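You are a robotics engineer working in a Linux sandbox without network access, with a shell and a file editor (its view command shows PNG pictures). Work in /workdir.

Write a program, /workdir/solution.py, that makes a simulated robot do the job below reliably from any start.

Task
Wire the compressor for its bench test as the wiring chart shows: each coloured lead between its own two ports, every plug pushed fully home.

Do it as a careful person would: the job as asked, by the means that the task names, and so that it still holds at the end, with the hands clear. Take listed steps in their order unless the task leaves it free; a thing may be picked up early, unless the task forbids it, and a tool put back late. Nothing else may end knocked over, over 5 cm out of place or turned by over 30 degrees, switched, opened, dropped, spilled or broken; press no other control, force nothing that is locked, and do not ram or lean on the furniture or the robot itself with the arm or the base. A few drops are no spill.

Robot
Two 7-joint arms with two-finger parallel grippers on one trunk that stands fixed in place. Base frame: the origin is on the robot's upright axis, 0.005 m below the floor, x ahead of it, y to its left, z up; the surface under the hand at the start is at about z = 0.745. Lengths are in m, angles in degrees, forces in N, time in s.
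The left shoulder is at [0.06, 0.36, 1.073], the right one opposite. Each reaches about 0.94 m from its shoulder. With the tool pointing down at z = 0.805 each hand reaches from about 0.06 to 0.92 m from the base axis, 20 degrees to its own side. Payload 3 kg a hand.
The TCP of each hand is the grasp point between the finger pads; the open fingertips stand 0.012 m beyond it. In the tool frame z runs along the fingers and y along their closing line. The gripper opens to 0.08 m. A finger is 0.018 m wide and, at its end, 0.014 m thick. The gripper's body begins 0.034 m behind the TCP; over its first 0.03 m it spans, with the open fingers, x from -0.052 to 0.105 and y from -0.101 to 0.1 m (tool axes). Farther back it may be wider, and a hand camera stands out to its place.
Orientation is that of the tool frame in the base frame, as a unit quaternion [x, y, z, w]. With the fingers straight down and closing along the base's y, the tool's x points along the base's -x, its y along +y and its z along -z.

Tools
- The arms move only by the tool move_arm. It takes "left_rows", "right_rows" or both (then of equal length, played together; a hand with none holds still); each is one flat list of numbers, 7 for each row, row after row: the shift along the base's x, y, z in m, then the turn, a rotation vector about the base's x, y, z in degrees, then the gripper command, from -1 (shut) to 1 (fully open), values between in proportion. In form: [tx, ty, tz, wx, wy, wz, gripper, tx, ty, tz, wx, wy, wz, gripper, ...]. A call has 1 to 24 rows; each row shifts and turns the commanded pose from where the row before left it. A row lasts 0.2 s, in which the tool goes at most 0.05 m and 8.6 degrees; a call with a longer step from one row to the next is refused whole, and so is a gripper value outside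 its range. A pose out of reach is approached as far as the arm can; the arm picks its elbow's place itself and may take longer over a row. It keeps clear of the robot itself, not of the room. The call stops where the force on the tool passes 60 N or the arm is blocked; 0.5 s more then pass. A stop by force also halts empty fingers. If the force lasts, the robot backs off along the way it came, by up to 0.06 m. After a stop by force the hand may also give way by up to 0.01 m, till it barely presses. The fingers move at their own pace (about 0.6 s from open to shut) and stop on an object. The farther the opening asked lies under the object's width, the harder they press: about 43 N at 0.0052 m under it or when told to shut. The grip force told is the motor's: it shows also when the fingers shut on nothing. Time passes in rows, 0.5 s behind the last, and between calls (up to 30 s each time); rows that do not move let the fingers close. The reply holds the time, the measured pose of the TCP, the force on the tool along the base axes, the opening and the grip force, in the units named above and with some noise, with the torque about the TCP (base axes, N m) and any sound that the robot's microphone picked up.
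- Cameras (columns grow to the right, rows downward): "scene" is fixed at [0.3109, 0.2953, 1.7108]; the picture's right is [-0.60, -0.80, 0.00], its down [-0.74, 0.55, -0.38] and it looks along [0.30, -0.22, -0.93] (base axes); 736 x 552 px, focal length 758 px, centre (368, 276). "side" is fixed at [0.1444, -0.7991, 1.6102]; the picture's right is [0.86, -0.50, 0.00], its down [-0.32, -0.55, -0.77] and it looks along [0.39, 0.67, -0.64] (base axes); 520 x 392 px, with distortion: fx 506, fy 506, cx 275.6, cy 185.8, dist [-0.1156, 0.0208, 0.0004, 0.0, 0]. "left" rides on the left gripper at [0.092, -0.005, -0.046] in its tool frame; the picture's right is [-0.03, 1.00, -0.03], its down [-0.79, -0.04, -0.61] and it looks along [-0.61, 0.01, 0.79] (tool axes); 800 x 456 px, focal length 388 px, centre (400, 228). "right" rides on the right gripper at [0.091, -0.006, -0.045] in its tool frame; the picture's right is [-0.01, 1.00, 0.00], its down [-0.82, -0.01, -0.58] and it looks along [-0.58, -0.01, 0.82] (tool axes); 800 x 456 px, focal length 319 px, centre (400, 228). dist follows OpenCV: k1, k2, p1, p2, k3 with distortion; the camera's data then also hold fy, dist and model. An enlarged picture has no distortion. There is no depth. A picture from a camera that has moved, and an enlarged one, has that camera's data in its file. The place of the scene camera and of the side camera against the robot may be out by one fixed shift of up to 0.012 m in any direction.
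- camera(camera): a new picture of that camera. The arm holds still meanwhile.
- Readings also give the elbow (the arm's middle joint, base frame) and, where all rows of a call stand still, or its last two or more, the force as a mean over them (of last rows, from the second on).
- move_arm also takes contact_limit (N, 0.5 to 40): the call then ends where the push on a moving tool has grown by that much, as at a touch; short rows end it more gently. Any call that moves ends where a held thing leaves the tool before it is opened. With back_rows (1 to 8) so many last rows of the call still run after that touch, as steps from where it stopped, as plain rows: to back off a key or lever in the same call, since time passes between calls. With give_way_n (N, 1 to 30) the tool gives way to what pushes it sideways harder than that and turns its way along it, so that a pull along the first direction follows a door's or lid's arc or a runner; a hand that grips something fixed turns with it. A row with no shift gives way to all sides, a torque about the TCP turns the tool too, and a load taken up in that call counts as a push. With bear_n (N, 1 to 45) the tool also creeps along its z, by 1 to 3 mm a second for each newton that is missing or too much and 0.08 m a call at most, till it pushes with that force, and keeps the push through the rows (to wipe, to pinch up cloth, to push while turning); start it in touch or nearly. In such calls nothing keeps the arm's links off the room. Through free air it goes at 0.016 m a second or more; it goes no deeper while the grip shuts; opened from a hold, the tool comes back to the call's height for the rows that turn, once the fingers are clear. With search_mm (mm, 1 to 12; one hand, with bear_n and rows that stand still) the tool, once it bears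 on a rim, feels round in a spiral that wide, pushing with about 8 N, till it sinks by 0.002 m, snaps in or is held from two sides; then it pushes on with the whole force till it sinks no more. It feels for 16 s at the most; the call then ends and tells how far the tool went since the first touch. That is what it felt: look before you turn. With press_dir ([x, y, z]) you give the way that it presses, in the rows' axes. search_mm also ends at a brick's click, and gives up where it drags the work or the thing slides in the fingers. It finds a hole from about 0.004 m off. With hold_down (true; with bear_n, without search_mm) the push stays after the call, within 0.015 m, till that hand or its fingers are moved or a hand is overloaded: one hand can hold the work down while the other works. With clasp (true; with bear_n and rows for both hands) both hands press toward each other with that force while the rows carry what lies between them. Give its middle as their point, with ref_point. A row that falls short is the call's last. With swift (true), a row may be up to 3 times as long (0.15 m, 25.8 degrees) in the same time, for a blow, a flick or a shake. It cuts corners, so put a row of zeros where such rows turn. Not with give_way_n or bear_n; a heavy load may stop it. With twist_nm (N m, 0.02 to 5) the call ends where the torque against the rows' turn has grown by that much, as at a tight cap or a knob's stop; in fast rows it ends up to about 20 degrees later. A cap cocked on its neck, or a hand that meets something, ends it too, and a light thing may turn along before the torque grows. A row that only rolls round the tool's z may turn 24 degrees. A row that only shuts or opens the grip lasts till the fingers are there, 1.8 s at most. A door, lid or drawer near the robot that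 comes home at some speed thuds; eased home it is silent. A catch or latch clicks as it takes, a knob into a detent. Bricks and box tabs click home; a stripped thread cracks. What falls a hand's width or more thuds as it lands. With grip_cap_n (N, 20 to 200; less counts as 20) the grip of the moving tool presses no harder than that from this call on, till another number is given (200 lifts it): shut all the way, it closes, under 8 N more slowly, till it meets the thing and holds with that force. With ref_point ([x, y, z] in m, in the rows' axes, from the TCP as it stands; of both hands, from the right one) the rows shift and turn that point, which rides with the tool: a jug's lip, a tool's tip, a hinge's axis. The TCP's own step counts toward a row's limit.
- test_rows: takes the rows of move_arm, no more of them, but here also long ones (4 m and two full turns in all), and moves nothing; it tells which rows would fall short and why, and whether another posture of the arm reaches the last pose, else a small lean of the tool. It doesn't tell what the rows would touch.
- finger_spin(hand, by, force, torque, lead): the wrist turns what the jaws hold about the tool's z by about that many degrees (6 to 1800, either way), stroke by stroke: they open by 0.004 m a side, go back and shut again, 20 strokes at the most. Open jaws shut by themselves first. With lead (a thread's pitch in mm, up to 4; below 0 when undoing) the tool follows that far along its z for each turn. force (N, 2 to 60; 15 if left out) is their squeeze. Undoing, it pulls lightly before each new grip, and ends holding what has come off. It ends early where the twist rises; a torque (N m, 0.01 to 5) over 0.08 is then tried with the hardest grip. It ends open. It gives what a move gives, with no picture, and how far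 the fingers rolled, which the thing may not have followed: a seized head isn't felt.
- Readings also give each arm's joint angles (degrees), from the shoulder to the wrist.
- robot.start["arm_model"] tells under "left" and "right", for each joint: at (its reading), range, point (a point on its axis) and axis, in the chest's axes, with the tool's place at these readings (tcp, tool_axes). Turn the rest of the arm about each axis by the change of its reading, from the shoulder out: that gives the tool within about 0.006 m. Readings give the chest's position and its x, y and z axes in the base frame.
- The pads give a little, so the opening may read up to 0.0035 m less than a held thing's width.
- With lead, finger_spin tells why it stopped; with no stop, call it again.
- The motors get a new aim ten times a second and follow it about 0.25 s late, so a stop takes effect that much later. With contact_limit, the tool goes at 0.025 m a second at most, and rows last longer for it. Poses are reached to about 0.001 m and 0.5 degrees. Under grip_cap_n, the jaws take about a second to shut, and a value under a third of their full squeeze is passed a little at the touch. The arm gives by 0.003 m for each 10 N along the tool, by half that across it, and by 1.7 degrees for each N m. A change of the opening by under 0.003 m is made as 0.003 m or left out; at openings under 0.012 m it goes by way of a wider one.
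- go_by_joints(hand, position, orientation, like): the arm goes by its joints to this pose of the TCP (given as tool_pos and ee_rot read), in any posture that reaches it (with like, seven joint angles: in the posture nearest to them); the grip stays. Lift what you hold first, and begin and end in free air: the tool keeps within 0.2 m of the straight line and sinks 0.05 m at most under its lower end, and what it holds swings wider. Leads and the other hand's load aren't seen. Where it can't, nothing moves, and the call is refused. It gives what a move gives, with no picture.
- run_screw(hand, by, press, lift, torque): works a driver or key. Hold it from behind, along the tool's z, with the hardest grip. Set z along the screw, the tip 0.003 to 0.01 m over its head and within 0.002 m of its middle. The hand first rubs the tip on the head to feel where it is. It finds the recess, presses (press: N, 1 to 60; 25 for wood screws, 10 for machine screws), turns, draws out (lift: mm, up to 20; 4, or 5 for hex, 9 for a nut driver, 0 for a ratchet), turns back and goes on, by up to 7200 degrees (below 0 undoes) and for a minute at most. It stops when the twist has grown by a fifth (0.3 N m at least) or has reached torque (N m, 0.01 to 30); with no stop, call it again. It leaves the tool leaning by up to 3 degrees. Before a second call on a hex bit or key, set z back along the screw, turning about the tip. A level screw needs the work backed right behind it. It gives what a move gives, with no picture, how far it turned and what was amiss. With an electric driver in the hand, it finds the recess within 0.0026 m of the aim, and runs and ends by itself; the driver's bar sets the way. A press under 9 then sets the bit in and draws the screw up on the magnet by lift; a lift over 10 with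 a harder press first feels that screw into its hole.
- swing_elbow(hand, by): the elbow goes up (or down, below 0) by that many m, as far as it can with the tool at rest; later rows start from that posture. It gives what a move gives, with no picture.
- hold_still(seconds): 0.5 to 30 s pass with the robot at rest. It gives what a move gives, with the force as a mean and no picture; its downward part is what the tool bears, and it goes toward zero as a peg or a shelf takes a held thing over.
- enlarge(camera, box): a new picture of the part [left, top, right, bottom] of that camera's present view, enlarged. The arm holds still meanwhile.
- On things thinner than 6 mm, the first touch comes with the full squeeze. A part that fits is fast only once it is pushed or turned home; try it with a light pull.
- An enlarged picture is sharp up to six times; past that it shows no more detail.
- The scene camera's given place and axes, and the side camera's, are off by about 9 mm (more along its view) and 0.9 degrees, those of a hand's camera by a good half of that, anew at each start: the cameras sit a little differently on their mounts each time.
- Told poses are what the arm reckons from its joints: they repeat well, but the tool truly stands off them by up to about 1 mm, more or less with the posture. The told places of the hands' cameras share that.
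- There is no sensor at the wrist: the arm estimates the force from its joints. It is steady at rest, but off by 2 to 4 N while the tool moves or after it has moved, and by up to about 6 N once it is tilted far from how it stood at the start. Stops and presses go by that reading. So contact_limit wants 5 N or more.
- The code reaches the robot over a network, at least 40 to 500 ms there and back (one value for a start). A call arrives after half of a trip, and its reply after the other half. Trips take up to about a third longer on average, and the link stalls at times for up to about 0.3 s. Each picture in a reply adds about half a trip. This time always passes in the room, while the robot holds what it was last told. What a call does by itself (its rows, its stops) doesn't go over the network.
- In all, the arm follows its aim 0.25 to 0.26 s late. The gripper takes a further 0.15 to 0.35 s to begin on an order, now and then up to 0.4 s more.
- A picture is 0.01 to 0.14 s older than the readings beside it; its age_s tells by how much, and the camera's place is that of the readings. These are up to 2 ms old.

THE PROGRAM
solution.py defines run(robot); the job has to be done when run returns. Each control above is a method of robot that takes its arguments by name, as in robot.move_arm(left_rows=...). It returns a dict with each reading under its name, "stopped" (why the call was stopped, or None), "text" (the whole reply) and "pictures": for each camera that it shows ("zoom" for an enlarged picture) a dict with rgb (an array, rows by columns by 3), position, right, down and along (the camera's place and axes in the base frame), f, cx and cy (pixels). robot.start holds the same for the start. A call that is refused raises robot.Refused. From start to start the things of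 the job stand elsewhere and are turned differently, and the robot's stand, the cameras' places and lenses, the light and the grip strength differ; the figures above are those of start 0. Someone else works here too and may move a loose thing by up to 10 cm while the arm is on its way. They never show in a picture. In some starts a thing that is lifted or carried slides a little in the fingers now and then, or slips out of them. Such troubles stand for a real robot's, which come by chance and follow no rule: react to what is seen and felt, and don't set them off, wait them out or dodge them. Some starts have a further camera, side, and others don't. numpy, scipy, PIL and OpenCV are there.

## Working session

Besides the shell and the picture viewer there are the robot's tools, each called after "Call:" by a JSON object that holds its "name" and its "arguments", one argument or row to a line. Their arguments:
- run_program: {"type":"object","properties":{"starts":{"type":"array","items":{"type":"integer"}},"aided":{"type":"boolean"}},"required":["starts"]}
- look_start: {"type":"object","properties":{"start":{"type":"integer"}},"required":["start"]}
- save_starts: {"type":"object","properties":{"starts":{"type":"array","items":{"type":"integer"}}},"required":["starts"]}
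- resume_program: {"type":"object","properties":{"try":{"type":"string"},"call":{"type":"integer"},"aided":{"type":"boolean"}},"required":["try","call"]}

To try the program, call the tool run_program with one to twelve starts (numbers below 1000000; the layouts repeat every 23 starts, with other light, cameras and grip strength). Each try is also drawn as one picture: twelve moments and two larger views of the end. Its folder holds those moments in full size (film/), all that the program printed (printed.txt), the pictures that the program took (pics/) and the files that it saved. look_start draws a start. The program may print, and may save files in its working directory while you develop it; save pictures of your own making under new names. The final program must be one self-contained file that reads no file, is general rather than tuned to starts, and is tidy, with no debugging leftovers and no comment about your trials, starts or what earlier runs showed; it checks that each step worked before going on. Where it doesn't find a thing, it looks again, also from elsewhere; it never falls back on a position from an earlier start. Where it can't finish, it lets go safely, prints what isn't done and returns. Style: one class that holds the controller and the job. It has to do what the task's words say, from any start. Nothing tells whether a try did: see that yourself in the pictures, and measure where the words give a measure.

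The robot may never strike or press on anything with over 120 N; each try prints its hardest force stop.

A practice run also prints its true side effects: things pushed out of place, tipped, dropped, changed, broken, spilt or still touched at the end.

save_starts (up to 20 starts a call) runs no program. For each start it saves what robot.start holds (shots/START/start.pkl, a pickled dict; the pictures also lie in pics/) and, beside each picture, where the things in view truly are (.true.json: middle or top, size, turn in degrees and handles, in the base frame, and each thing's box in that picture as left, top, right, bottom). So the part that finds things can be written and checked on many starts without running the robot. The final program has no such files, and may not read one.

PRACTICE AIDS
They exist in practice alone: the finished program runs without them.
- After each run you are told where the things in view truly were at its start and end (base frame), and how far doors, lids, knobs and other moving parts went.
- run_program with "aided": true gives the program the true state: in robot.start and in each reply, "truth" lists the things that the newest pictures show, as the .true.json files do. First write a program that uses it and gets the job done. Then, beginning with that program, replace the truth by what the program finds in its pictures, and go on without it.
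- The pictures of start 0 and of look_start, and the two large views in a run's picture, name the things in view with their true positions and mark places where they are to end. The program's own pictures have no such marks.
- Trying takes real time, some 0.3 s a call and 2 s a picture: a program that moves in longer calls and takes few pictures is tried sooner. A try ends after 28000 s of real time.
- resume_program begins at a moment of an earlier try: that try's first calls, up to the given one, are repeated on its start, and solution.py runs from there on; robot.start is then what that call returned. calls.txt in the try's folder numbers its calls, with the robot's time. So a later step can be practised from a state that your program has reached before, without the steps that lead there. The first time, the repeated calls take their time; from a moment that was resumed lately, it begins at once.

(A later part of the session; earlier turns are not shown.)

```bash
cd /workdir && cat src/m_control.py
```

```text
class Hindered(Exception):
    """A step did not work out."""


class Wiring:
    """The controller and the job.

    A pose is x, y, z and the three angles of tool_axes. Until the ports are found, poses and views are in the base
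    frame; from then on in the bench frame: x into the boxes' faces, y to the left from the first port, z up from
    the table.
    """

    def __init__(self, robot):
        self.robot = robot
        self.reading = robot.start
        self.origin, self.yaw = np.zeros(3), 0.0
        self.heading = {hand: 180.0 * side for hand, side in HANDS.items()}  # counted through whole turns
        self.opening = dict.fromkeys(HANDS, FULL_OPENING)
        self.mounts = dict.fromkeys(HANDS, np.zeros(7))  # how each camera is off its given place
        self.drifts = dict.fromkeys(HANDS, np.array([0, -0.001]))  # along y and z, from a seen port to the felt one
        self.zoom_boxes = {}
        self.ports = self.colours = self.area = None
        self.grasp = None  # of the step that is under way
        self.failures = []  # the grasps of the steps that have failed
        self.shifts = dict.fromkeys(INKS, 0)  # how often each lead has been moved on the table
        self.untwists = 0
        self.lanes = {}
        self.rests = [[] for _ in range(sum(BOXES))]  # where each port's plug has been put down
        self.gaps = {}  # by how much the plugs that have been seen in their ports stand out
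        self.doubtful = set()  # ports that are to be looked at
        self.latched = set()  # ports whose plug has been heard to snap in
        self.snapped = self.inspected = False

    # Controller

    def frame(self):
        return Rotation.from_euler("z", self.yaw, degrees=True).as_matrix()

    def pose(self, hand):
        """The measured pose, its heading counted on from the last one asked for."""
        flipped = Rotation.from_quat(self.reading[hand + "_ee_rot"]) * Rotation.from_euler("x", np.pi)
        heading, roll, lean = flipped.as_euler("ZXY", degrees=True)
        place = (self.reading[hand + "_tool_pos"] - self.origin) @ self.frame()
        return np.array([*place, nearest_turn(heading - self.yaw, self.heading[hand]), -lean, roll])

    def rows(self, hand, poses):
        """The rows that lead through these poses."""
        frame, grip = self.frame(), 2 * self.opening[hand] / FULL_OPENING - 1
        return [[*frame @ (b[:3] - a[:3]),
                 *frame @ Rotation.from_matrix(tool_axes(b[3:]) @ tool_axes(a[3:]).T).as_rotvec(degrees=True), grip]
                for a, b in zip(poses, poses[1:])]

    def move(self, goals, step=0.045, rest=0, **limits):
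        """Moves hands straight to their goals and rests for some rows; returns whether a given limit ended it."""
        starts = {hand: self.pose(hand) for hand in goals}
        ways = np.array([goals[hand] - starts[hand] for hand in goals])
        count = int(max(norm(ways[:, :3]).max() / step, norm(ways[:, 3:]).max() / 7)) + 1
        poses = {hand: np.array([*np.linspace(starts[hand], goal, count + 1), *[goal] * rest])
                 for hand, goal in goals.items()}
        for first in range(0, count + rest, 24):
            part = {hand: poses[hand][first:first + 25] for hand in goals}
            rows = {hand + "_rows": np.ravel(self.rows(hand, part[hand])).tolist() for hand in goals}
            self.reading = self.robot.move_arm(**rows, **limits)
            self.heading.update({hand: part[hand][-1, 3] for hand in goals})
            self.snapped = self.snapped or "snap" in str(self.reading.get("heard"))
            if self.reading["stopped"]:
                if limits:
                    return True
                raise Hindered(self.reading["stopped"])
        return False

    def check_pose(self, hand, goal):
        miss = self.pose(hand) - goal
        if norm(miss[:3]) > 0.004 or norm(miss[3:]) > 4:
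            raise Hindered(f"the {hand} hand fell short")

    def nudge(self, hand, shift, angles=None):
        """Shifts a hand a little, turning it to these angles if any are given; returns whether a force stopped it."""
        pose = self.pose(hand)
        goal = np.append(pose[:3] + shift, pose[3:] if angles is None else angles)
        return self.move({hand: goal}, rest=1, contact_limit=40)

    def overhead(self, hand, pose):
        """The nearest pose that is well clear of the table, the boxes, the wall and the arm's own shoulder."""
        low = (self.shoulder(hand)[0] + 0.38, self.ports[-1, 1], TRAVEL_HEIGHT)
        return np.array([*np.clip(pose[:3], low, (-0.06, 0.05, 1)), *pose[3:]])

    def in_base(self, pose):
        """A pose as the tool's place and axes in the base frame."""
        return self.origin + self.frame() @ pose[:3], self.frame() @ tool_axes(pose[3:])

    def posture(self, hand, way):
        """Joint angles from which the arm follows a way with its elbow off the wall and its joints off their ends."""
        model, chest, side = self.robot.start["arm_model"][hand], self.robot.start["chest position"], HANDS[hand]
        poses = np.vstack([way[0], *(np.linspace(a, b, 7)[1:] for a, b in zip(way, way[1:]))])
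        aims = [(tool - chest, axes) for tool, axes in map(self.in_base, poses)]
        bearing = heading_of(way[0][:2] - self.shoulder(hand)[:2])
        wall = self.area[1][1] if self.area else self.shoulder("left")[1] + ELBOW_ROOM
        last_joint = side * (way[0][3] - bearing) - 180
        best = np.inf, None
        for inward, forward in SHOULDER_ANGLES:
            rough = inward - side * (bearing + self.yaw), forward, -inward, 125, 0, 45, last_joint
            arms = [arm_toward(model, arm_state(model, np.array(rough)), *aims[0], 12)]
            for aim in aims[1:]:
                arms.append(arm_toward(model, arms[-1], *aim, 1))
            elbow = max((arm.elbow + chest - self.origin) @ self.frame()[:, 1] for arm in arms)
            play = min(((arm.joints[:, None] - model["range"]) * (1, -1)).min() for arm in arms)
            cost = max(0, elbow + ELBOW_ROOM - wall) + 0.005 * max(0, 4 - play)
            if cost < best[0]:
                best = cost, arms[0].joints
            if cost == 0:
                break
        return best[1]

    def travel(self, hand, goal, onward=()):
        """Takes an empty hand to a pose above the table, in a posture that suits the poses that are to follow."""
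        start, last = self.pose(hand), self.overhead(hand, goal)
        if onward or norm(goal[:3] - start[:3]) > 0.2 or norm(goal[3:] - start[3:]) > 60:
            self.glide(hand, self.overhead(hand, start))
            way, (tool, axes) = [last, goal, *onward], self.in_base(last)
            like = self.posture(hand, [*way, self.overhead(hand, way[-1])])
            with contextlib.suppress(self.robot.Refused):
                self.reading = self.robot.go_by_joints(hand=hand, position=tool.tolist(), like=like.tolist(),
                                                       orientation=Rotation.from_matrix(axes).as_quat().tolist())
                self.heading[hand] = (heading_of(last[:2] - self.shoulder(hand)[:2])
                                      + HANDS[hand] * (self.reading[hand + "_joint angles"][6] + 180))
            self.glide(hand, last)
        self.glide(hand, goal)

    def glide(self, hand, goal):
        """Moves a hand straight to a pose, unless it is there already."""
        miss = self.pose(hand) - goal
        if norm(miss[:3]) > 0.008 or norm(miss[3:]) > 2:
            self.move({hand: goal}, rest=1)

    def summon(self, hand, goal, onward=()):
        """Parks the other hand and takes this one to a pose."""
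        other, = set(HANDS) - {hand}
        self.travel(other, self.mirrored(other, PARKING))
        self.travel(hand, goal, onward)

    def grip(self, hand, opening):
        """Drives the fingers to an opening; returns the width at which they stand."""
        self.opening[hand] = opening
        self.move({hand: self.pose(hand)}, rest=1)
        return self.reading[hand + "_gripper_width"]

    def force(self, hand):
        return self.reading[hand + "_ft_force"] @ self.frame()

    def shoulder(self, hand):
        point = np.add(self.robot.start["chest position"], self.robot.start["arm_model"][hand]["point"][0])
        return (point - self.origin) @ self.frame()

    def stretch(self, hand, pose):
        """How far from the shoulder the wrist has to be for a pose."""
        pointing = tool_axes(pose[3:])[:, 2]
        span = pose[:3] - 0.207 * pointing - self.shoulder(hand)
        return np.hypot(span @ pointing, norm(np.cross(span, pointing)) - 0.088)

    def headings(self, hand, place, margin):
        """The least and the greatest heading that the wrist's last joint allows above a place."""
        middle = heading_of(place[:2] - self.shoulder(hand)[:2]) + 135 * HANDS[hand]
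        return middle - 164 + margin, middle + 164 - margin

    def reaches(self, hand, pose):
        least, greatest = self.headings(hand, pose, 10)
        return (least < pose[3] < greatest and WRIST_REACH[0] < self.stretch(hand, pose) < WRIST_REACH[1]
                and self.mirrored(hand, pose)[1] > -0.45)

    def look(self, hand, box=None):
        """A view from a hand's camera, enlarged if a box is given."""
        if box is None:
            picture = self.robot.camera(camera=hand)["pictures"][hand]
        else:
            picture = self.robot.enlarge(camera=hand, box=box)["pictures"]["zoom"]
        rgb = np.asarray(picture["rgb"], np.float32)
        view = Record(hand=hand, rgb=rgb, grey=cv2.cvtColor(rgb, cv2.COLOR_RGB2GRAY), f=picture["f"],
                      centre=np.array([picture["cx"], picture["cy"]]) - 0.5,
                      position=(picture["position"] - self.origin) @ self.frame(),
                      axes=self.frame().T @ np.column_stack([picture["right"], picture["down"], picture["along"]]),
                      fingers=placed(finger_outlines(self.reading[hand + "_gripper_width"], 0.003), self.pose(hand)))
        return remount(view, self.mounts[hand])

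    def mirrored(self, hand, pose):
        """A pose of the left hand as it is, or its mirror image about the middle of the ports for the right hand."""
        x, y, z, heading, lean, roll = pose
        return np.array(pose if hand == "left" else (x, self.ports[-1, 1] - y, z, -heading, lean, -roll), float)

    # Getting to know the bench

    def find_ports(self):
        """Finds the row of ports roughly and makes the bench frame from it."""
        for x, left_y, right_y in PORT_SEARCH:
            self.move({"left": np.array([x, left_y, TABLE_GUESS + 0.21, 180, -5, 0]),
                       "right": np.array([x, right_y, TABLE_GUESS + 0.21, -180, -5, 0])}, rest=2)
            left, right = (port_row(self.look(hand)) for hand in HANDS)
            ports = np.vstack([left[:sum(BOXES[:2])], right[-sum(BOXES[2:]):]])
            if in_box_pattern(-ports[:, 1]):
                return self.settle_frame(ports)
        raise Hindered("the ports were not found")

    def settle_frame(self, ports):
        """Moves the frame to the ports, which are given in the present frame."""
        ports = self.origin + ports @ self.frame().T
        self.yaw = heading_of(ports[0] - ports[-1]) - 90
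        self.origin = np.array([*ports[0, :2], ports[:, 2].mean() - PORT_HEIGHT])
        self.ports = (ports - self.origin) @ self.frame()

    def calibrate(self):
        """Looks at the ports from many sides, to learn their exact places and how the cameras sit on the hands."""
        for shift in (0, -0.04, 0.03):
            views = {hand: [] for hand in HANDS}
            for hand in HANDS:
                for pose in CALIBRATION_POSES:
                    self.summon(hand, self.mirrored(hand, np.add(pose, [0, shift, 0, 0, 0, 0])))
                    views[hand].append(self.look(hand))
            mounts, ports, sightings = adjust(views, self.ports)
            if sightings.min() >= 3 and np.ptp(ports[:, 2]) < 0.003:
                self.mounts = mounts
                return self.settle_frame(ports)
        raise Hindered("the ports could not be measured")

    def read_chart(self):
        """The colour that each port is to get."""
        for shift, hand in itertools.product((0, -0.08, 0.08), HANDS):
            self.summon(hand, self.mirrored(hand, (-0.12, -0.13 + shift, 0.36, 180, -25, 0)))
            colours = chart_colours(self.look(hand))
            if colours:
                return colours
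        raise Hindered("the wiring chart could not be read")

    def feel_table(self):
        """Touches the bare table with each hand and moves the frame's origin to its height."""
        top = self.survey(SURVEY_PLACES[0])
        room = room_around(top, INKS)
        heights = []
        for hand in HANDS:
            pose = self.mirrored(hand, (-0.3, -0.1, 0.03, 90, 20, 0))
            cost = norm(top.places - pose[:2]) + 20 * np.maximum(0.05 - room, 0) + ~self.open_ground(top.places)
            pose[:2] = top.places.reshape(-1, 2)[cost.argmin()]
            self.opening[hand] = 0.02
            self.summon(hand, raised(pose, TRAVEL_HEIGHT))
            self.move({hand: pose})
            if not self.move({hand: raised(pose, 0)}, step=0.002, contact_limit=7):
                raise Hindered("the table is not where the ports suggest")
            heights.append(placed(finger_outlines(self.opening[hand]), self.pose(hand))[..., 2].min())
            self.move({hand: raised(pose, TRAVEL_HEIGHT)})
        self.robot.note('table', np.round(heights, 4))
        self.origin = self.origin + np.mean(heights) * UP
        self.ports = self.ports - np.mean(heights) * UP

    def survey(self, place):
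        """A map of the table in front of the ports, from above with both hands' cameras."""
        self.opening = dict.fromkeys(HANDS, FULL_OPENING)
        low, high = np.array([-0.48, self.ports[-1, 1] - 0.2]), np.array([0.05, 0.26])
        lower = min(HANDS, key=lambda hand: self.pose(hand)[2])
        self.travel(lower, self.mirrored(lower, (*place, 0, SURVEY_STRIPS[0][0], 0)))
        tops = []
        for lean, *strip in SURVEY_STRIPS:
            self.move({hand: self.mirrored(hand, (*place, 0, lean, 0)) for hand in HANDS}, rest=2)
            for hand in HANDS:
                if (hand, place, lean) not in self.zoom_boxes:
                    whole = self.look(hand)
                    corners = [self.mirrored(hand, (x, y, 0, 0, 0, 0))[:3] for x in strip for y in (-0.31, high[1])]
                    pixels = np.clip(project(whole, np.array(corners)), 0, whole.grey.shape[::-1]).astype(int)
                    self.zoom_boxes[hand, place, lean] = pixels.min(axis=0).tolist() + pixels.max(axis=0).tolist()
                tops.append(table_map(self.look(hand, self.zoom_boxes[hand, place, lean]), low, high, self.ports))
        top = merge_maps(tops)
        self.area = free_area(top, self.ports)
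        crop(top, *self.area)
        return top
```

```bash
cd /workdir && cp -r src src_025 && cp final.py solution.py && grep -n 'note\|print\|open(\|imwrite\|pickle' solution.py; python3 -m pyflakes solution.py 2>&1 | head; sed -n 1,75p solution.py
```

```text
1292:                print(f"A step failed and will be tried anew: {trouble}")
1307:                print(f"Stopped: {trouble}")
1310:            print(f"Not done: no plug is home in ports {', '.join(missing)}, counted from the left.")
1312:            print("All leads are wired as the chart shows.")
python3.13: No module named pyflakes
"""Wires the compressor for its bench test as the wiring chart shows.

The hands' cameras find the ports, read the chart and are calibrated against the ports. Then the table is mapped anew
before every step. First the leads are laid out side by side, so that no wired cord will lie over a loose plug. Then
each plug is picked up and pushed into its port till it snaps in, and its seat is looked at from close by.

Lengths are in metres, angles in degrees and forces in newtons, unless a comment says otherwise.
"""
import contextlib
import itertools
from types import SimpleNamespace as Record

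import cv2
import numpy as np
from scipy import ndimage, sparse
from scipy.optimize import least_squares, linear_sum_assignment
from scipy.sparse.csgraph import dijkstra
from scipy.spatial.transform import Rotation

HANDS = {"left": 1, "right": -1}  # the side along y on which each arm stands
UP = np.array([0.0, 0.0, 1.0])

# The bench and the leads
BOXES = (3, 2, 3, 4)  # ports in each box, from the left
RING_RADIUS = 0.011  # of the dark ring round a port
TABLE_GUESS = 0.74  # rough height of the table, till it has been measured
PORT_HEIGHT = 0.029  # rough height of the ports above it
PLUG_RADIUS = 0.0065
PIN_LENGTH = 0.016
GRIP_BACK = 0.019  # from the front of a plug's barrel to where it is gripped
ON_THE_FACE = 0.0105  # a plug that stops farther than this from home may have missed its hole
HOME_GAP = 0.0012  # the most by which a plug that is home seems to stand out
FIRM_PUSH, TIGHT_PUSH, HARDEST_PUSH = 20, 35, 48
LANE_PITCH = 0.046  # between the leads that are laid out
MOST_STEPS = 140
MOST_UNTWISTS = 8

# Pictures and maps: red, green and blue of the chart's dots against its paper, and tints against the bare table
INKS = {"brown": (0.5, 0.3, 0.2), "black": (0.18, 0.18, 0.18), "blue": (0.2, 0.38, 0.72),
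        "red": (0.8, 0.22, 0.2), "yellow": (0.92, 0.78, 0.25), "green": (0.22, 0.55, 0.3)}
TINTS = {"brown": (0.22, -0.02, -0.2), "black": (-0.17, 0.32, -0.4), "blue": (-0.6, 0.85, -0.15),
         "red": (0.75, 0.2, -0.33), "yellow": (0, -0.8, 0.12), "green": (-0.7, -0.2, -0.08),
         "metal": (-0.17, 0.32, 0.05), "copper": (0.55, -0.4, -0.1), "table": (0, 0, 0), "shadow": (0, 0, -0.25)}
LABEL = {name: i for i, name in enumerate([*TINTS, "unseen"])}  # the leads' colours come first
CELL = 0.001
MAP_HEIGHT = 0.005  # above the table
GLARE_WEIGHT = 0.7  # how much a pale streak on a barrel counts as its colour
MOUNT_DOUBT = np.array([0.005, 0.005, 0.005, 0.01, 0.01, 0.01, 0.005])  # a camera's shift, turn in radians and focus

# The hands and arms
FULL_OPENING = 0.08
PORT_OPENING = 0.018  # frees a plug without touching its neighbours
HOVER = 0.075  # height for a close look before a grasp
CARRY_HEIGHT = 0.08
TRAVEL_HEIGHT = 0.14
WRIST_REACH = (0.235, 0.70)  # from the shoulder
ELBOW_ROOM = 0.15  # from the wall
# Postures to try, the most usual first: how far the upper arm is turned inward and tipped forward
SHOULDER_ANGLES = ((12, 15), (0, 15), (25, 15), (25, 30), (45, 30), (60, 30), (80, 30), (-30, 15))
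# Ways to hold a plug for its port: the hand's turn against the pin, its lean and a cost
PLUG_STYLES = ((0, 20, 0), (180, -8, 0.05), (-180, -8, 0.05), (0, 30, 0.1))

# Where to look for the ports, in the base frame: x of both hands, y of the left and y of the right one
PORT_SEARCH = ((0.60, 0.24, -0.10), (0.63, 0.28, -0.06), (0.56, 0.18, -0.16), (0.52, 0.26, -0.14))
# Places and poses of the left hand in the bench frame; the right hand takes their mirror images
PARKING = (-0.19, 0.04, 0.42, 0, 12, 0)
SURVEY_PLACES = ((-0.19, -0.04, 0.42), (-0.16, -0.11, 0.38), (-0.21, 0.03, 0.46))
SURVEY_STRIPS = ((27, -0.22, 0.03), (12, -0.48, -0.2))  # the hand's lean, and from and to which x it then looks
CALIBRATION_POSES = ((-0.13, -0.08, 0.16, 180, -8, 0), (-0.06, -0.14, 0.12, 180, -8, 0), (-0.06, 0.0, 0.12, 180, -8, 0),
                     (-0.13, -0.22, 0.18, 180, -8, 0), (-0.07, -0.14, 0.12, 135, 0, -10),
                     (-0.15, -0.10, 0.12, 90, 5, -30), (-0.10, -0.19, 0.10, 90, 20, -10),
                     (-0.11, -0.18, 0.11, 50, 22, -22))


def norm(vectors):
```

Call:
{"name": "run_program", "arguments": {
  "starts": [126,127,128,129,130,131,132,133,134,135,136,137]
}}

```text
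start 126: the program ran to its end; ended at 2177 s after 1150 calls; force stops 0; side effects: none; picture: runs/026_start126/film.png
truly, at the start (base frame, m): brown test lead middle [0.724, 0.197, 0.745]; brown test plug middle [0.724, 0.387, 0.748], turned -164.0 degrees; brown test plug middle [0.69, 0.011, 0.748], turned -56.0 degrees; black test lead middle [0.712, 0.133, 0.743]; black test plug middle [0.684, 0.396, 0.748], turned 0.0 degrees; black test plug middle [0.742, -0.13, 0.748], turned -1.0 degrees; blue test lead middle [0.645, 0.156, 0.743]; blue test plug middle [0.627, 0.396, 0.748], turned 17.0 degrees; blue test plug middle [0.663, -0.084, 0.748], turned 17.0 degrees; red test lead middle [0.631, -0.017, 0.743]; red test plug middle [0.601, 0.202, 0.748], turned 10.0 degrees; red test plug middle [0.662, -0.235, 0.748], turned 12.0 degrees; yellow test lead middle [0.556, 0.135, 0.743]; yellow test plug middle [0.586, 0.347, 0.748], turned -22.0 degrees; yellow test plug middle [0.587, -0.081, 0.748], turned 11.0 degrees; green test lead middle [0.518, 0.127, 0.743]
truly, at the end (base frame, m): brown test lead middle [0.679, 0.287, 0.76]; brown test plug middle [0.773, 0.364, 0.77], turned 91.0 degrees; brown test plug middle [0.776, 0.199, 0.77], turned 91.0 degrees; black test lead middle [0.656, 0.012, 0.751]; black test plug middle [0.776, 0.16, 0.77], turned -55.0 degrees; black test plug middle [0.781, -0.131, 0.77], turned 144.0 degrees; blue test lead middle [0.661, 0.198, 0.754]; blue test plug middle [0.773, 0.324, 0.77], turned -56.0 degrees; blue test plug middle [0.778, 0.074, 0.77], turned -93.0 degrees; red test lead middle [0.671, -0.072, 0.758]; red test plug middle [0.779, 0.034, 0.77], turned -97.0 degrees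; red test plug middle [0.782, -0.17, 0.77], turned -87.0 degrees; yellow test lead middle [0.671, -0.108, 0.756]; yellow test plug middle [0.78, -0.005, 0.77], turned -58.0 degrees; yellow test plug middle [0.783, -0.21, 0.77], turned 149.0 degrees; green test lead middle [0.649, 0.105, 0.756]
All leads are wired as the chart shows.

start 127: the program ran to its end; ended at 1451 s after 870 calls; force stops 1, the hardest at 68 N; side effects: none; picture: runs/026_start127/film.png
truly, at the start (base frame, m): brown test lead middle [0.759, 0.183, 0.739]; brown test plug middle [0.744, 0.373, 0.743], turned 2.0 degrees; brown test plug middle [0.774, -0.008, 0.743], turned 4.0 degrees; black test lead middle [0.709, 0.128, 0.739]; black test plug middle [0.68, 0.392, 0.743], turned 15.0 degrees; black test plug middle [0.738, -0.137, 0.743], turned 24.0 degrees; blue test lead middle [0.658, 0.035, 0.739]; blue test plug middle [0.634, 0.275, 0.743], turned 12.0 degrees; blue test plug middle [0.681, -0.205, 0.743], turned 21.0 degrees; red test lead middle [0.625, -0.051, 0.739]; red test plug middle [0.616, 0.17, 0.743], turned 1.0 degrees; red test plug middle [0.633, -0.272, 0.743], turned 5.0 degrees; yellow test lead middle [0.562, 0.169, 0.74]; yellow test plug middle [0.497, 0.377, 0.743], turned -175.0 degrees; yellow test plug middle [0.695, 0.007, 0.743], turned -17.0 degrees; green test lead middle [0.577, 0.166, 0.739]
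truly, at the end (base frame, m): brown test lead middle [0.683, 0.249, 0.751]; brown test plug middle [0.776, 0.336, 0.766], turned -86.0 degrees; brown test plug middle [0.784, 0.171, 0.766], turned -143.0 degrees; black test lead middle [0.669, -0.018, 0.747]; black test plug middle [0.786, 0.13, 0.766], turned 52.0 degrees; black test plug middle [0.799, -0.159, 0.766], turned -103.0 degrees; blue test lead middle [0.669, 0.167, 0.75]; blue test plug middle [0.778, 0.295, 0.767], turned 3.0 degrees; blue test plug middle [0.789, 0.046, 0.766], turned -91.0 degrees; red test lead middle [0.685, -0.099, 0.75]; red test plug middle [0.79, 0.006, 0.766], turned -10.0 degrees; red test plug middle [0.8, -0.199, 0.766], turned -95.0 degrees; yellow test lead middle [0.688, -0.139, 0.751]; yellow test plug middle [0.793, -0.035, 0.767], turned -75.0 degrees; yellow test plug middle [0.802, -0.239, 0.766], turned -122.0 degrees; green test lead middle [0.659, 0.064, 0.75]
All leads are wired as the chart shows.

start 128: the program ran to its end; ended at 1454 s after 815 calls; force stops 0; side effects: none; picture: runs/026_start128/film.png
truly, at the start (base frame, m): brown test lead middle [0.748, 0.129, 0.737]; brown test plug middle [0.736, 0.319, 0.741], turned -5.0 degrees; brown test plug middle [0.76, -0.06, 0.741], turned -2.0 degrees; black test lead middle [0.714, 0.18, 0.738]; black test plug middle [0.707, 0.444, 0.741], turned -122.0 degrees; black test plug middle [0.705, -0.085, 0.741], turned -1.0 degrees; blue test lead middle [0.712, 0.271, 0.738]; blue test plug middle [0.728, 0.508, 0.741], turned 6.0 degrees; blue test plug middle [0.682, 0.036, 0.741], turned 169.0 degrees; red test lead middle [0.741, -0.025, 0.738]; red test plug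 middle [0.761, 0.193, 0.741], turned -67.0 degrees; red test plug middle [0.72, -0.244, 0.741], turned -172.0 degrees; yellow test lead middle [0.583, 0.167, 0.737]; yellow test plug middle [0.58, 0.386, 0.741], turned 5.0 degrees; yellow test plug middle [0.541, -0.044, 0.741], turned -22.0 degrees; green test lead middle [0.612, 0.137, 0.737]
truly, at the end (base frame, m): brown test lead middle [0.682, 0.301, 0.751]; brown test plug middle [0.773, 0.395, 0.763], turned -86.0 degrees; brown test plug middle [0.784, 0.231, 0.763], turned -87.0 degrees; black test lead middle [0.674, 0.041, 0.746]; black test plug middle [0.786, 0.193, 0.763], turned -55.0 degrees; black test plug middle [0.806, -0.098, 0.763], turned -103.0 degrees; blue test lead middle [0.671, 0.227, 0.748]; blue test plug middle [0.776, 0.357, 0.763], turned -67.0 degrees; blue test plug middle [0.794, 0.106, 0.763], turned -86.0 degrees; red test lead middle [0.694, -0.04, 0.747]; red test plug middle [0.796, 0.068, 0.763], turned -70.0 degrees; red test plug middle [0.809, -0.136, 0.763], turned -89.0 degrees; yellow test lead middle [0.696, -0.076, 0.749]; yellow test plug middle [0.799, 0.03, 0.763], turned -73.0 degrees; yellow test plug middle [0.811, -0.174, 0.763], turned -143.0 degrees; green test lead middle [0.664, 0.126, 0.747]
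All leads are wired as the chart shows.

start 129: the program ran to its end; ended at 1701 s after 967 calls; force stops 0; side effects: none; picture: runs/026_start129/film.png
truly, at the start (base frame, m): brown test lead middle [0.698, 0.285, 0.746]; brown test plug middle [0.7, 0.476, 0.748], turned 171.0 degrees; brown test plug middle [0.714, 0.094, 0.748], turned 0.0 degrees; black test lead middle [0.698, 0.079, 0.744]; black test plug middle [0.734, 0.344, 0.748], turned -18.0 degrees; black test plug middle [0.66, -0.185, 0.748], turned -8.0 degrees; blue test lead middle [0.688, 0.249, 0.748]; blue test plug middle [0.753, 0.479, 0.749], turned -95.0 degrees; blue test plug middle [0.614, 0.02, 0.748], turned 163.0 degrees; red test lead middle [0.588, 0.035, 0.744]; red test plug middle [0.562, 0.256, 0.748], turned 15.0 degrees; red test plug middle [0.613, -0.186, 0.748], turned 18.0 degrees; yellow test lead middle [0.659, 0.191, 0.746]; yellow test plug middle [0.598, 0.403, 0.748], turned 12.0 degrees; yellow test plug middle [0.704, -0.024, 0.749], turned -82.0 degrees; green test lead middle [0.528, 0.101, 0.744]
truly, at the end (base frame, m): brown test lead middle [0.646, 0.303, 0.759]; brown test plug middle [0.746, 0.386, 0.772], turned 90.0 degrees; brown test plug middle [0.742, 0.22, 0.773], turned -50.0 degrees; black test lead middle [0.615, 0.041, 0.752]; black test plug middle [0.741, 0.178, 0.773], turned 50.0 degrees; black test plug middle [0.736, -0.11, 0.773], turned -84.0 degrees; blue test lead middle [0.625, 0.221, 0.755]; blue test plug middle [0.744, 0.344, 0.773], turned 79.0 degrees; blue test plug middle [0.739, 0.096, 0.773], turned 141.0 degrees; red test lead middle [0.625, -0.045, 0.757]; red test plug middle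 [0.738, 0.054, 0.773], turned -23.0 degrees; red test plug middle [0.735, -0.152, 0.773], turned -93.0 degrees; yellow test lead middle [0.625, -0.086, 0.755]; yellow test plug middle [0.737, 0.012, 0.773], turned -66.0 degrees; yellow test plug middle [0.733, -0.194, 0.773], turned -97.0 degrees; green test lead middle [0.607, 0.121, 0.755]
All leads are wired as the chart shows.

start 130: the program ran to its end; ended at 1439 s after 854 calls; force stops 0; side effects: none; picture: runs/026_start130/film.png
truly, at the start (base frame, m): brown test lead middle [0.696, 0.255, 0.751]; brown test plug middle [0.669, 0.446, 0.756], turned 4.0 degrees; brown test plug middle [0.722, 0.065, 0.756], turned 7.0 degrees; black test lead middle [0.653, 0.216, 0.751]; black test plug middle [0.604, 0.479, 0.756], turned 26.0 degrees; black test plug middle [0.701, -0.047, 0.756], turned 37.0 degrees; blue test lead middle [0.737, 0.093, 0.751]; blue test plug middle [0.72, 0.335, 0.756], turned 26.0 degrees; blue test plug middle [0.753, -0.148, 0.756], turned 22.0 degrees; red test lead middle [0.56, 0.096, 0.751]; red test plug middle [0.478, 0.302, 0.756], turned 13.0 degrees; red test plug middle [0.636, -0.111, 0.756], turned 21.0 degrees; yellow test lead middle [0.614, 0.246, 0.751]; yellow test plug middle [0.564, 0.462, 0.756], turned 19.0 degrees; yellow test plug middle [0.664, 0.029, 0.756], turned 23.0 degrees; green test lead middle [0.554, 0.063, 0.752]
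truly, at the end (base frame, m): brown test lead middle [0.636, 0.311, 0.766]; brown test plug middle [0.724, 0.406, 0.78], turned -81.0 degrees; brown test plug middle [0.745, 0.241, 0.78], turned -145.0 degrees; black test lead middle [0.644, 0.044, 0.76]; black test plug middle [0.75, 0.2, 0.78], turned 92.0 degrees; black test plug middle [0.785, -0.086, 0.78], turned 104.0 degrees; blue test lead middle [0.629, 0.229, 0.761]; blue test plug middle [0.73, 0.364, 0.78], turned -64.0 degrees; blue test plug middle [0.759, 0.118, 0.78], turned 103.0 degrees; red test lead middle [0.667, -0.037, 0.764]; red test plug middle [0.764, 0.077, 0.78], turned -68.0 degrees; red test plug middle [0.79, -0.128, 0.78], turned -86.0 degrees; yellow test lead middle [0.672, -0.078, 0.763]; yellow test plug middle [0.769, 0.035, 0.78], turned -19.0 degrees; yellow test plug middle [0.795, -0.169, 0.78], turned -85.0 degrees; green test lead middle [0.626, 0.125, 0.762]
All leads are wired as the chart shows.

start 131: the program ran to its end; ended at 1491 s after 867 calls; force stops 0; side effects: none; picture: runs/026_start131/film.png
truly, at the start (base frame, m): brown test lead middle [0.693, 0.166, 0.737]; brown test plug middle [0.701, 0.356, 0.741], turned -9.0 degrees; brown test plug middle [0.685, -0.024, 0.741], turned -6.0 degrees; black test lead middle [0.658, -0.013, 0.736]; black test plug middle [0.648, 0.252, 0.741], turned 10.0 degrees; black test plug middle [0.668, -0.278, 0.741], turned 19.0 degrees; blue test lead middle [0.722, 0.188, 0.737]; blue test plug middle [0.722, 0.428, 0.741], turned 12.0 degrees; blue test plug middle [0.722, -0.052, 0.741], turned 11.0 degrees; red test lead middle [0.594, -0.074, 0.737]; red test plug middle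 [0.574, 0.145, 0.741], turned 6.0 degrees; red test plug middle [0.614, -0.293, 0.741], turned 8.0 degrees; yellow test lead middle [0.522, 0.247, 0.737]; yellow test plug middle [0.535, 0.465, 0.741], turned 2.0 degrees; yellow test plug middle [0.449, 0.046, 0.741], turned -36.0 degrees; green test lead middle [0.551, 0.192, 0.736]
truly, at the end (base frame, m): brown test lead middle [0.645, 0.242, 0.75]; brown test plug middle [0.742, 0.324, 0.763], turned -89.0 degrees; brown test plug middle [0.742, 0.16, 0.763], turned -108.0 degrees; black test lead middle [0.619, -0.023, 0.745]; black test plug middle [0.742, 0.121, 0.763], turned -73.0 degrees; black test plug middle [0.742, -0.17, 0.763], turned -96.0 degrees; blue test lead middle [0.629, 0.159, 0.745]; blue test plug middle [0.742, 0.285, 0.763], turned 87.0 degrees; blue test plug middle [0.743, 0.034, 0.763], turned 94.0 degrees; red test lead middle [0.633, -0.105, 0.748]; red test plug middle [0.743, -0.005, 0.763], turned -72.0 degrees; red test plug middle [0.742, -0.209, 0.763], turned -97.0 degrees; yellow test lead middle [0.633, -0.142, 0.75]; yellow test plug middle [0.743, -0.044, 0.763], turned -19.0 degrees; yellow test plug middle [0.742, -0.248, 0.763], turned 75.0 degrees; green test lead middle [0.614, 0.059, 0.747]
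All leads are wired as the chart shows.

start 132: the program ran to its end; ended at 1397 s after 778 calls; force stops 0; side effects: none; picture: runs/026_start132/film.png
truly, at the start (base frame, m): brown test lead middle [0.765, 0.215, 0.747]; brown test plug middle [0.764, 0.405, 0.751], turned -4.0 degrees; brown test plug middle [0.766, 0.025, 0.751], turned -3.0 degrees; black test lead middle [0.711, 0.023, 0.746]; black test plug middle [0.744, 0.286, 0.751], turned 0.0 degrees; black test plug middle [0.678, -0.24, 0.751], turned 27.0 degrees; blue test lead middle [0.679, 0.188, 0.746]; blue test plug middle [0.679, 0.429, 0.751], turned 12.0 degrees; blue test plug middle [0.678, -0.052, 0.751], turned 12.0 degrees; red test lead middle [0.641, 0.048, 0.747]; red test plug middle [0.619, 0.267, 0.751], turned -29.0 degrees; red test plug middle [0.662, -0.171, 0.751], turned 171.0 degrees; yellow test lead middle [0.595, 0.175, 0.747]; yellow test plug middle [0.6, 0.393, 0.751], turned -8.0 degrees; yellow test plug middle [0.599, -0.044, 0.751], turned -25.0 degrees; green test lead middle [0.617, 0.056, 0.747]
truly, at the end (base frame, m): brown test lead middle [0.685, 0.252, 0.758]; brown test plug middle [0.779, 0.337, 0.773], turned -84.0 degrees; brown test plug middle [0.785, 0.173, 0.773], turned 132.0 degrees; black test lead middle [0.668, -0.014, 0.754]; black test plug middle [0.786, 0.134, 0.773], turned 71.0 degrees; black test plug middle [0.795, -0.157, 0.773], turned -123.0 degrees; blue test lead middle [0.671, 0.17, 0.757]; blue test plug middle [0.78, 0.298, 0.773], turned -1.0 degrees; blue test plug middle [0.789, 0.047, 0.773], turned -92.0 degrees; red test lead middle [0.685, -0.096, 0.758]; red test plug middle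 [0.791, 0.008, 0.773], turned 54.0 degrees; red test plug middle [0.797, -0.196, 0.773], turned -96.0 degrees; yellow test lead middle [0.686, -0.133, 0.758]; yellow test plug middle [0.792, -0.03, 0.773], turned 64.0 degrees; yellow test plug middle [0.798, -0.235, 0.773], turned -91.0 degrees; green test lead middle [0.66, 0.068, 0.755]
All leads are wired as the chart shows.

start 133: the program ran to its end; ended at 1488 s after 788 calls; force stops 0; side effects: none; picture: runs/026_start133/film.png
truly, at the start (base frame, m): brown test lead middle [0.735, 0.067, 0.733]; brown test plug middle [0.748, 0.257, 0.737], turned -9.0 degrees; brown test plug middle [0.722, -0.123, 0.737], turned -6.0 degrees; black test lead middle [0.667, 0.122, 0.732]; black test plug middle [0.655, 0.387, 0.737], turned 5.0 degrees; black test plug middle [0.678, -0.144, 0.737], turned 31.0 degrees; blue test lead middle [0.649, 0.047, 0.733]; blue test plug middle [0.711, 0.278, 0.737], turned 164.0 degrees; blue test plug middle [0.618, -0.19, 0.737], turned -178.0 degrees; red test lead middle [0.556, -0.027, 0.733]; red test plug middle [0.586, 0.188, 0.737], turned -20.0 degrees; red test plug middle [0.569, -0.246, 0.737], turned 2.0 degrees; yellow test lead middle [0.586, 0.094, 0.733]; yellow test plug middle [0.613, 0.31, 0.737], turned 172.0 degrees; yellow test plug middle [0.496, -0.095, 0.737], turned -56.0 degrees; green test lead middle [0.525, 0.023, 0.732]
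truly, at the end (base frame, m): brown test lead middle [0.683, 0.217, 0.744]; brown test plug middle [0.785, 0.293, 0.759], turned 79.0 degrees; brown test plug middle [0.774, 0.128, 0.76], turned 87.0 degrees; black test lead middle [0.64, -0.046, 0.741]; black test plug middle [0.772, 0.089, 0.76], turned -46.0 degrees; black test plug middle [0.753, -0.201, 0.76], turned 159.0 degrees; blue test lead middle [0.66, 0.135, 0.743]; blue test plug middle [0.782, 0.253, 0.76], turned 21.0 degrees; blue test plug middle [0.766, 0.004, 0.76], turned -116.0 degrees; red test lead middle [0.648, -0.129, 0.744]; red test plug middle [0.764, -0.036, 0.76], turned 54.0 degrees; red test plug middle [0.751, -0.241, 0.76], turned -100.0 degrees; yellow test lead middle [0.646, -0.167, 0.746]; yellow test plug middle [0.761, -0.076, 0.76], turned -9.0 degrees; yellow test plug middle [0.748, -0.28, 0.76], turned 91.0 degrees; green test lead middle [0.639, 0.037, 0.743]
All leads are wired as the chart shows.

start 134: the program ran to its end; ended at 1581 s after 938 calls; force stops 0; side effects: none; picture: runs/026_start134/film.png
truly, at the start (base frame, m): brown test lead middle [0.691, 0.341, 0.751]; brown test plug middle [0.672, 0.531, 0.755], turned 4.0 degrees; brown test plug middle [0.71, 0.15, 0.755], turned 6.0 degrees; black test lead middle [0.685, 0.167, 0.75]; black test plug middle [0.665, 0.433, 0.755], turned 18.0 degrees; black test plug middle [0.703, -0.099, 0.755], turned 29.0 degrees; blue test lead middle [0.619, 0.213, 0.75]; blue test plug middle [0.604, 0.452, 0.755], turned 4.0 degrees; blue test plug middle [0.668, -0.023, 0.755], turned 44.0 degrees; red test lead middle [0.606, 0.119, 0.751]; red test plug middle [0.569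, 0.337, 0.755], turned 17.0 degrees; red test plug middle [0.653, -0.098, 0.755], turned 37.0 degrees; yellow test lead middle [0.551, 0.351, 0.751]; yellow test plug middle [0.576, 0.57, 0.755], turned -13.0 degrees; yellow test plug middle [0.527, 0.13, 0.755], turned -8.0 degrees; green test lead middle [0.479, 0.136, 0.75]
truly, at the end (base frame, m): brown test lead middle [0.606, 0.405, 0.765]; brown test plug middle [0.697, 0.488, 0.779], turned -85.0 degrees; brown test plug middle [0.711, 0.322, 0.778], turned -85.0 degrees; black test lead middle [0.685, 0.189, 0.771]; black test plug middle [0.715, 0.282, 0.779], turned 95.0 degrees; black test plug middle [0.739, -0.006, 0.779], turned -51.0 degrees; blue test lead middle [0.595, 0.315, 0.761]; blue test plug middle [0.7, 0.447, 0.779], turned 75.0 degrees; blue test plug middle [0.721, 0.199, 0.779], turned -86.0 degrees; red test lead middle [0.624, 0.047, 0.762]; red test plug middle [0.725, 0.158, 0.779], turned 47.0 degrees; red test plug middle [0.743, -0.047, 0.779], turned -86.0 degrees; yellow test lead middle [0.628, 0.007, 0.762]; yellow test plug middle [0.728, 0.117, 0.779], turned 17.0 degrees; yellow test plug middle [0.747, -0.088, 0.779], turned -86.0 degrees; green test lead middle [0.589, 0.212, 0.761]
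All leads are wired as the chart shows.

start 135: the program ran to its end; ended at 1788 s after 884 calls; force stops 0; side effects: none; picture: runs/026_start135/film.png
truly, at the start (base frame, m): brown test lead middle [0.734, 0.136, 0.75]; brown test plug middle [0.701, 0.322, 0.753], turned -180.0 degrees; brown test plug middle [0.779, -0.048, 0.753], turned 13.0 degrees; black test lead middle [0.732, 0.14, 0.749]; black test plug middle [0.722, 0.404, 0.753], turned -3.0 degrees; black test plug middle [0.742, -0.124, 0.753], turned -2.0 degrees; blue test lead middle [0.749, 0.275, 0.749]; blue test plug middle [0.732, 0.515, 0.753], turned 5.0 degrees; blue test plug middle [0.766, 0.036, 0.753], turned 13.0 degrees; red test lead middle [0.616, 0.051, 0.749]; red test plug middle [0.596, 0.255, 0.753], turned -20.0 degrees; red test plug middle [0.691, -0.151, 0.753], turned 10.0 degrees; yellow test lead middle [0.544, 0.277, 0.749]; yellow test plug middle [0.559, 0.497, 0.753], turned -3.0 degrees; yellow test plug middle [0.528, 0.058, 0.753], turned -2.0 degrees; green test lead middle [0.619, 0.074, 0.75]
truly, at the end (base frame, m): brown test lead middle [0.658, 0.303, 0.763]; brown test plug middle [0.746, 0.396, 0.775], turned -79.0 degrees; brown test plug middle [0.764, 0.233, 0.775], turned -109.0 degrees; black test lead middle [0.662, 0.039, 0.758]; black test plug middle [0.768, 0.195, 0.775], turned 89.0 degrees; black test plug middle [0.8, -0.095, 0.775], turned -114.0 degrees; blue test lead middle [0.652, 0.221, 0.761]; blue test plug middle [0.75, 0.358, 0.775], turned -84.0 degrees; blue test plug middle [0.779, 0.108, 0.775], turned -84.0 degrees; red test lead middle [0.685, -0.042, 0.76]; red test plug middle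 [0.783, 0.07, 0.775], turned 33.0 degrees; red test plug middle [0.804, -0.133, 0.775], turned -89.0 degrees; yellow test lead middle [0.689, -0.078, 0.762]; yellow test plug middle [0.787, 0.032, 0.775], turned 71.0 degrees; yellow test plug middle [0.808, -0.171, 0.775], turned -95.0 degrees; green test lead middle [0.648, 0.12, 0.76]
All leads are wired as the chart shows.

start 136: the program ran to its end; ended at 1463 s after 822 calls; force stops 0; side effects: none; picture: runs/026_start136/film.png
truly, at the start (base frame, m): brown test lead middle [0.723, 0.14, 0.749]; brown test plug middle [0.702, 0.33, 0.753], turned 2.0 degrees; brown test plug middle [0.744, -0.049, 0.753], turned 4.0 degrees; black test lead middle [0.683, 0.06, 0.749]; black test plug middle [0.641, 0.322, 0.753], turned 7.0 degrees; black test plug middle [0.735, -0.2, 0.753], turned 22.0 degrees; blue test lead middle [0.661, 0.211, 0.75]; blue test plug middle [0.638, 0.448, 0.753], turned -176.0 degrees; blue test plug middle [0.612, -0.015, 0.753], turned -40.0 degrees; red test lead middle [0.624, 0.026, 0.749]; red test plug middle [0.594, 0.245, 0.753], turned 94.0 degrees; red test plug middle [0.654, -0.193, 0.753], turned 49.0 degrees; yellow test lead middle [0.588, 0.196, 0.749]; yellow test plug middle [0.586, 0.417, 0.753], turned 3.0 degrees; yellow test plug middle [0.589, -0.025, 0.753], turned 6.0 degrees; green test lead middle [0.526, 0.073, 0.749]
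truly, at the end (base frame, m): brown test lead middle [0.645, 0.305, 0.761]; brown test plug middle [0.734, 0.397, 0.776], turned -83.0 degrees; brown test plug middle [0.75, 0.233, 0.776], turned -172.0 degrees; black test lead middle [0.646, 0.039, 0.757]; black test plug middle [0.754, 0.193, 0.776], turned 28.0 degrees; black test plug middle [0.783, -0.095, 0.776], turned 109.0 degrees; blue test lead middle [0.636, 0.223, 0.76]; blue test plug middle [0.738, 0.357, 0.776], turned -21.0 degrees; blue test plug middle [0.763, 0.109, 0.776], turned -88.0 degrees; red test lead middle [0.668, -0.043, 0.76]; red test plug middle [0.767, 0.069, 0.776], turned -37.0 degrees; red test plug middle [0.787, -0.135, 0.776], turned -89.0 degrees; yellow test lead middle [0.672, -0.081, 0.761]; yellow test plug middle [0.771, 0.029, 0.776], turned 25.0 degrees; yellow test plug middle [0.791, -0.175, 0.776], turned 151.0 degrees; green test lead middle [0.632, 0.12, 0.76]
All leads are wired as the chart shows.

start 137: the program ran to its end; ended at 1573 s after 844 calls; force stops 1, the hardest at 60 N; side effects: none; picture: runs/026_start137/film.png
truly, at the start (base frame, m): brown test lead middle [0.744, 0.316, 0.745]; brown test plug middle [0.743, 0.505, 0.748], turned -7.0 degrees; brown test plug middle [0.745, 0.127, 0.748], turned -5.0 degrees; black test lead middle [0.711, 0.098, 0.745]; black test plug middle [0.674, 0.359, 0.748], turned 12.0 degrees; black test plug middle [0.748, -0.164, 0.748], turned 18.0 degrees; blue test lead middle [0.663, 0.214, 0.745]; blue test plug middle [0.662, 0.454, 0.748], turned 7.0 degrees; blue test plug middle [0.669, -0.024, 0.748], turned 173.0 degrees; red test lead middle [0.662, -0.002,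 0.747]; red test plug middle [0.576, 0.192, 0.749], turned 36.0 degrees; red test plug middle [0.689, -0.218, 0.748], turned -176.0 degrees; yellow test lead middle [0.541, 0.277, 0.745]; yellow test plug middle [0.491, 0.491, 0.748], turned 11.0 degrees; yellow test plug middle [0.591, 0.064, 0.748], turned 8.0 degrees; green test lead middle [0.602, 0.183, 0.744]
truly, at the end (base frame, m): brown test lead middle [0.67, 0.311, 0.756]; brown test plug middle [0.759, 0.4, 0.77], turned -84.0 degrees; brown test plug middle [0.772, 0.237, 0.77], turned 150.0 degrees; black test lead middle [0.666, 0.045, 0.752]; black test plug middle [0.775, 0.2, 0.77], turned -29.0 degrees; black test plug middle [0.8, -0.092, 0.77], turned -97.0 degrees; blue test lead middle [0.66, 0.229, 0.755]; blue test plug middle [0.762, 0.363, 0.77], turned -17.0 degrees; blue test plug middle [0.784, 0.111, 0.77], turned -88.0 degrees; red test lead middle [0.687, -0.034, 0.755]; red test plug middle [0.788, 0.074, 0.77], turned -50.0 degrees; red test plug middle [0.803, -0.129, 0.77], turned -126.0 degrees; yellow test lead middle [0.69, -0.07, 0.756]; yellow test plug middle [0.791, 0.037, 0.77], turned 50.0 degrees; yellow test plug middle [0.806, -0.166, 0.77], turned -102.0 degrees; green test lead middle [0.656, 0.126, 0.753]
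A step failed and will be tried anew: the yellow plug did not go in
All leads are wired as the chart shows.
```

```bash
cd /workdir && ls runs/026_start127 | head -20; ls runs/026_start127/film | head -20; cat > t40.py <<'E'
import numpy as np
D={
126:[(.773,.364),(.776,.199),(.776,.16),(.781,-.131),(.773,.324),(.778,.074),(.779,.034),(.782,-.17),(.78,-.005),(.783,-.21)],
127:[(.776,.336),(.784,.171),(.786,.13),(.799,-.159),(.778,.295),(.789,.046),(.79,.006),(.8,-.199),(.793,-.035),(.802,-.239)],
128:[(.773,.395),(.784,.231),(.786,.193),(.806,-.098),(.776,.357),(.794,.106),(.796,.068),(.809,-.136),(.799,.03),(.811,-.174)],
129:[(.746,.386),(.742,.22),(.741,.178),(.736,-.11),(.744,.344),(.739,.096),(.738,.054),(.735,-.152),(.737,.012),(.733,-.194)],
130:[(.724,.406),(.745,.241),(.75,.2),(.785,-.086),(.73,.364),(.759,.118),(.764,.077),(.79,-.128),(.769,.035),(.795,-.169)],
131:[(.742,.324),(.742,.16),(.742,.121),(.742,-.17),(.742,.285),(.743,.034),(.743,-.005),(.742,-.209),(.743,-.044),(.742,-.248)],
132:[(.779,.337),(.785,.173),(.786,.134),(.795,-.157),(.78,.298),(.789,.047),(.791,.008),(.797,-.196),(.792,-.03),(.798,-.235)],
133:[(.785,.293),(.774,.128),(.772,.089),(.753,-.201),(.782,.253),(.766,.004),(.764,-.036),(.751,-.241),(.761,-.076),(.748,-.28)],
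134:[(.697,.488),(.711,.322),(.715,.282),(.739,-.006),(.7,.447),(.721,.199),(.725,.158),(.743,-.047),(.728,.117),(.747,-.088)],
135:[(.746,.396),(.764,.233),(.768,.195),(.8,-.095),(.75,.358),(.779,.108),(.783,.07),(.804,-.133),(.787,.032),(.808,-.171)],
136:[(.734,.397),(.75,.233),(.754,.193),(.783,-.095),(.738,.357),(.763,.109),(.767,.069),(.787,-.135),(.771,.029),(.791,-.175)],
137:[(.759,.4),(.772,.237),(.775,.2),(.8,-.092),(.762,.363),(.784,.111),(.788,.074),(.803,-.129),(.791,.037),(.806,-.166)]}
for k,v in D.items():
    v=np.array(v); p=np.polyfit(v[:,1],v[:,0],1); r=(v[:,0]-np.polyval(p,v[:,1]))*1000
    print(k, r.round(1), 'max', abs(r).max().round(1))
E
python3 t40.py; grep -n -i 'stop' runs/026_start127/calls.txt | head; head -5 runs/026_start127/calls.txt
```

```text
calls.txt
film
film.png
pics
printed.txt
solution.py
00_0s.png
01_52s.png
02_92s.png
03_147s.png
04_216s.png
05_341s.png
06_472s.png
07_697s.png
08_814s.png
09_1016s.png
10_1186s.png
11_1451s.png
126 [ 0.2  0.3 -0.4 -0.5 -0.5  0.1  0.4 -0.2  0.7  0.1] max 0.7
127 [-0.2  0.4  0.6  0.6 -0.  -0.2 -1.  -0.2  0.1 -0. ] max 1.0
128 [-0.4 -0.4 -1.  -0.5  0.1  1.2  0.6 -0.1  1.1 -0.7] max 1.2
129 [ 0.7  0.1 -0.   0.8 -0.4 -0.4 -0.5  0.7 -0.6 -0.5] max 0.8
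130 [-0.3  0.5  0.4  0.4  0.5 -0.6 -0.6  0.3 -0.8  0.2] max 0.8
131 [-0.2 -0.3 -0.3 -0.3 -0.2  0.7  0.7 -0.4  0.7 -0.4] max 0.7
132 [-0.2  0.3  0.  -0.7 -0.5  0.1  0.8 -0.   0.5 -0.3] max 0.8
133 [ 0.2 -0.2  0.3 -0.2 -0.2 -0.3  0.3  0.4 -0.2 -0.1] max 0.4
134 [ 0.4  0.   0.6 -0.3 -0.2 -0.6 -0.1  0.2 -0.7  0.6] max 0.7
135 [-0.3 -0.2 -0.4 -0.3 -0.5  1.1  0.9 -0.4  0.7 -0.6] max 1.1
136 [ 0.1 -0.3 -0.3 -0.1  0.1  0.3  0.3 -0.1  0.3 -0.1] max 0.3
137 [-0.1 -0.8 -0.9 -0.4 -0.2  0.6  1.5 -0.5  1.4 -0.7] max 1.5
1 2.4 s move_arm
2 2.4 s camera
3 2.8 s camera
4 8.4 s go_by_joints
5 9.3 s move_arm
```

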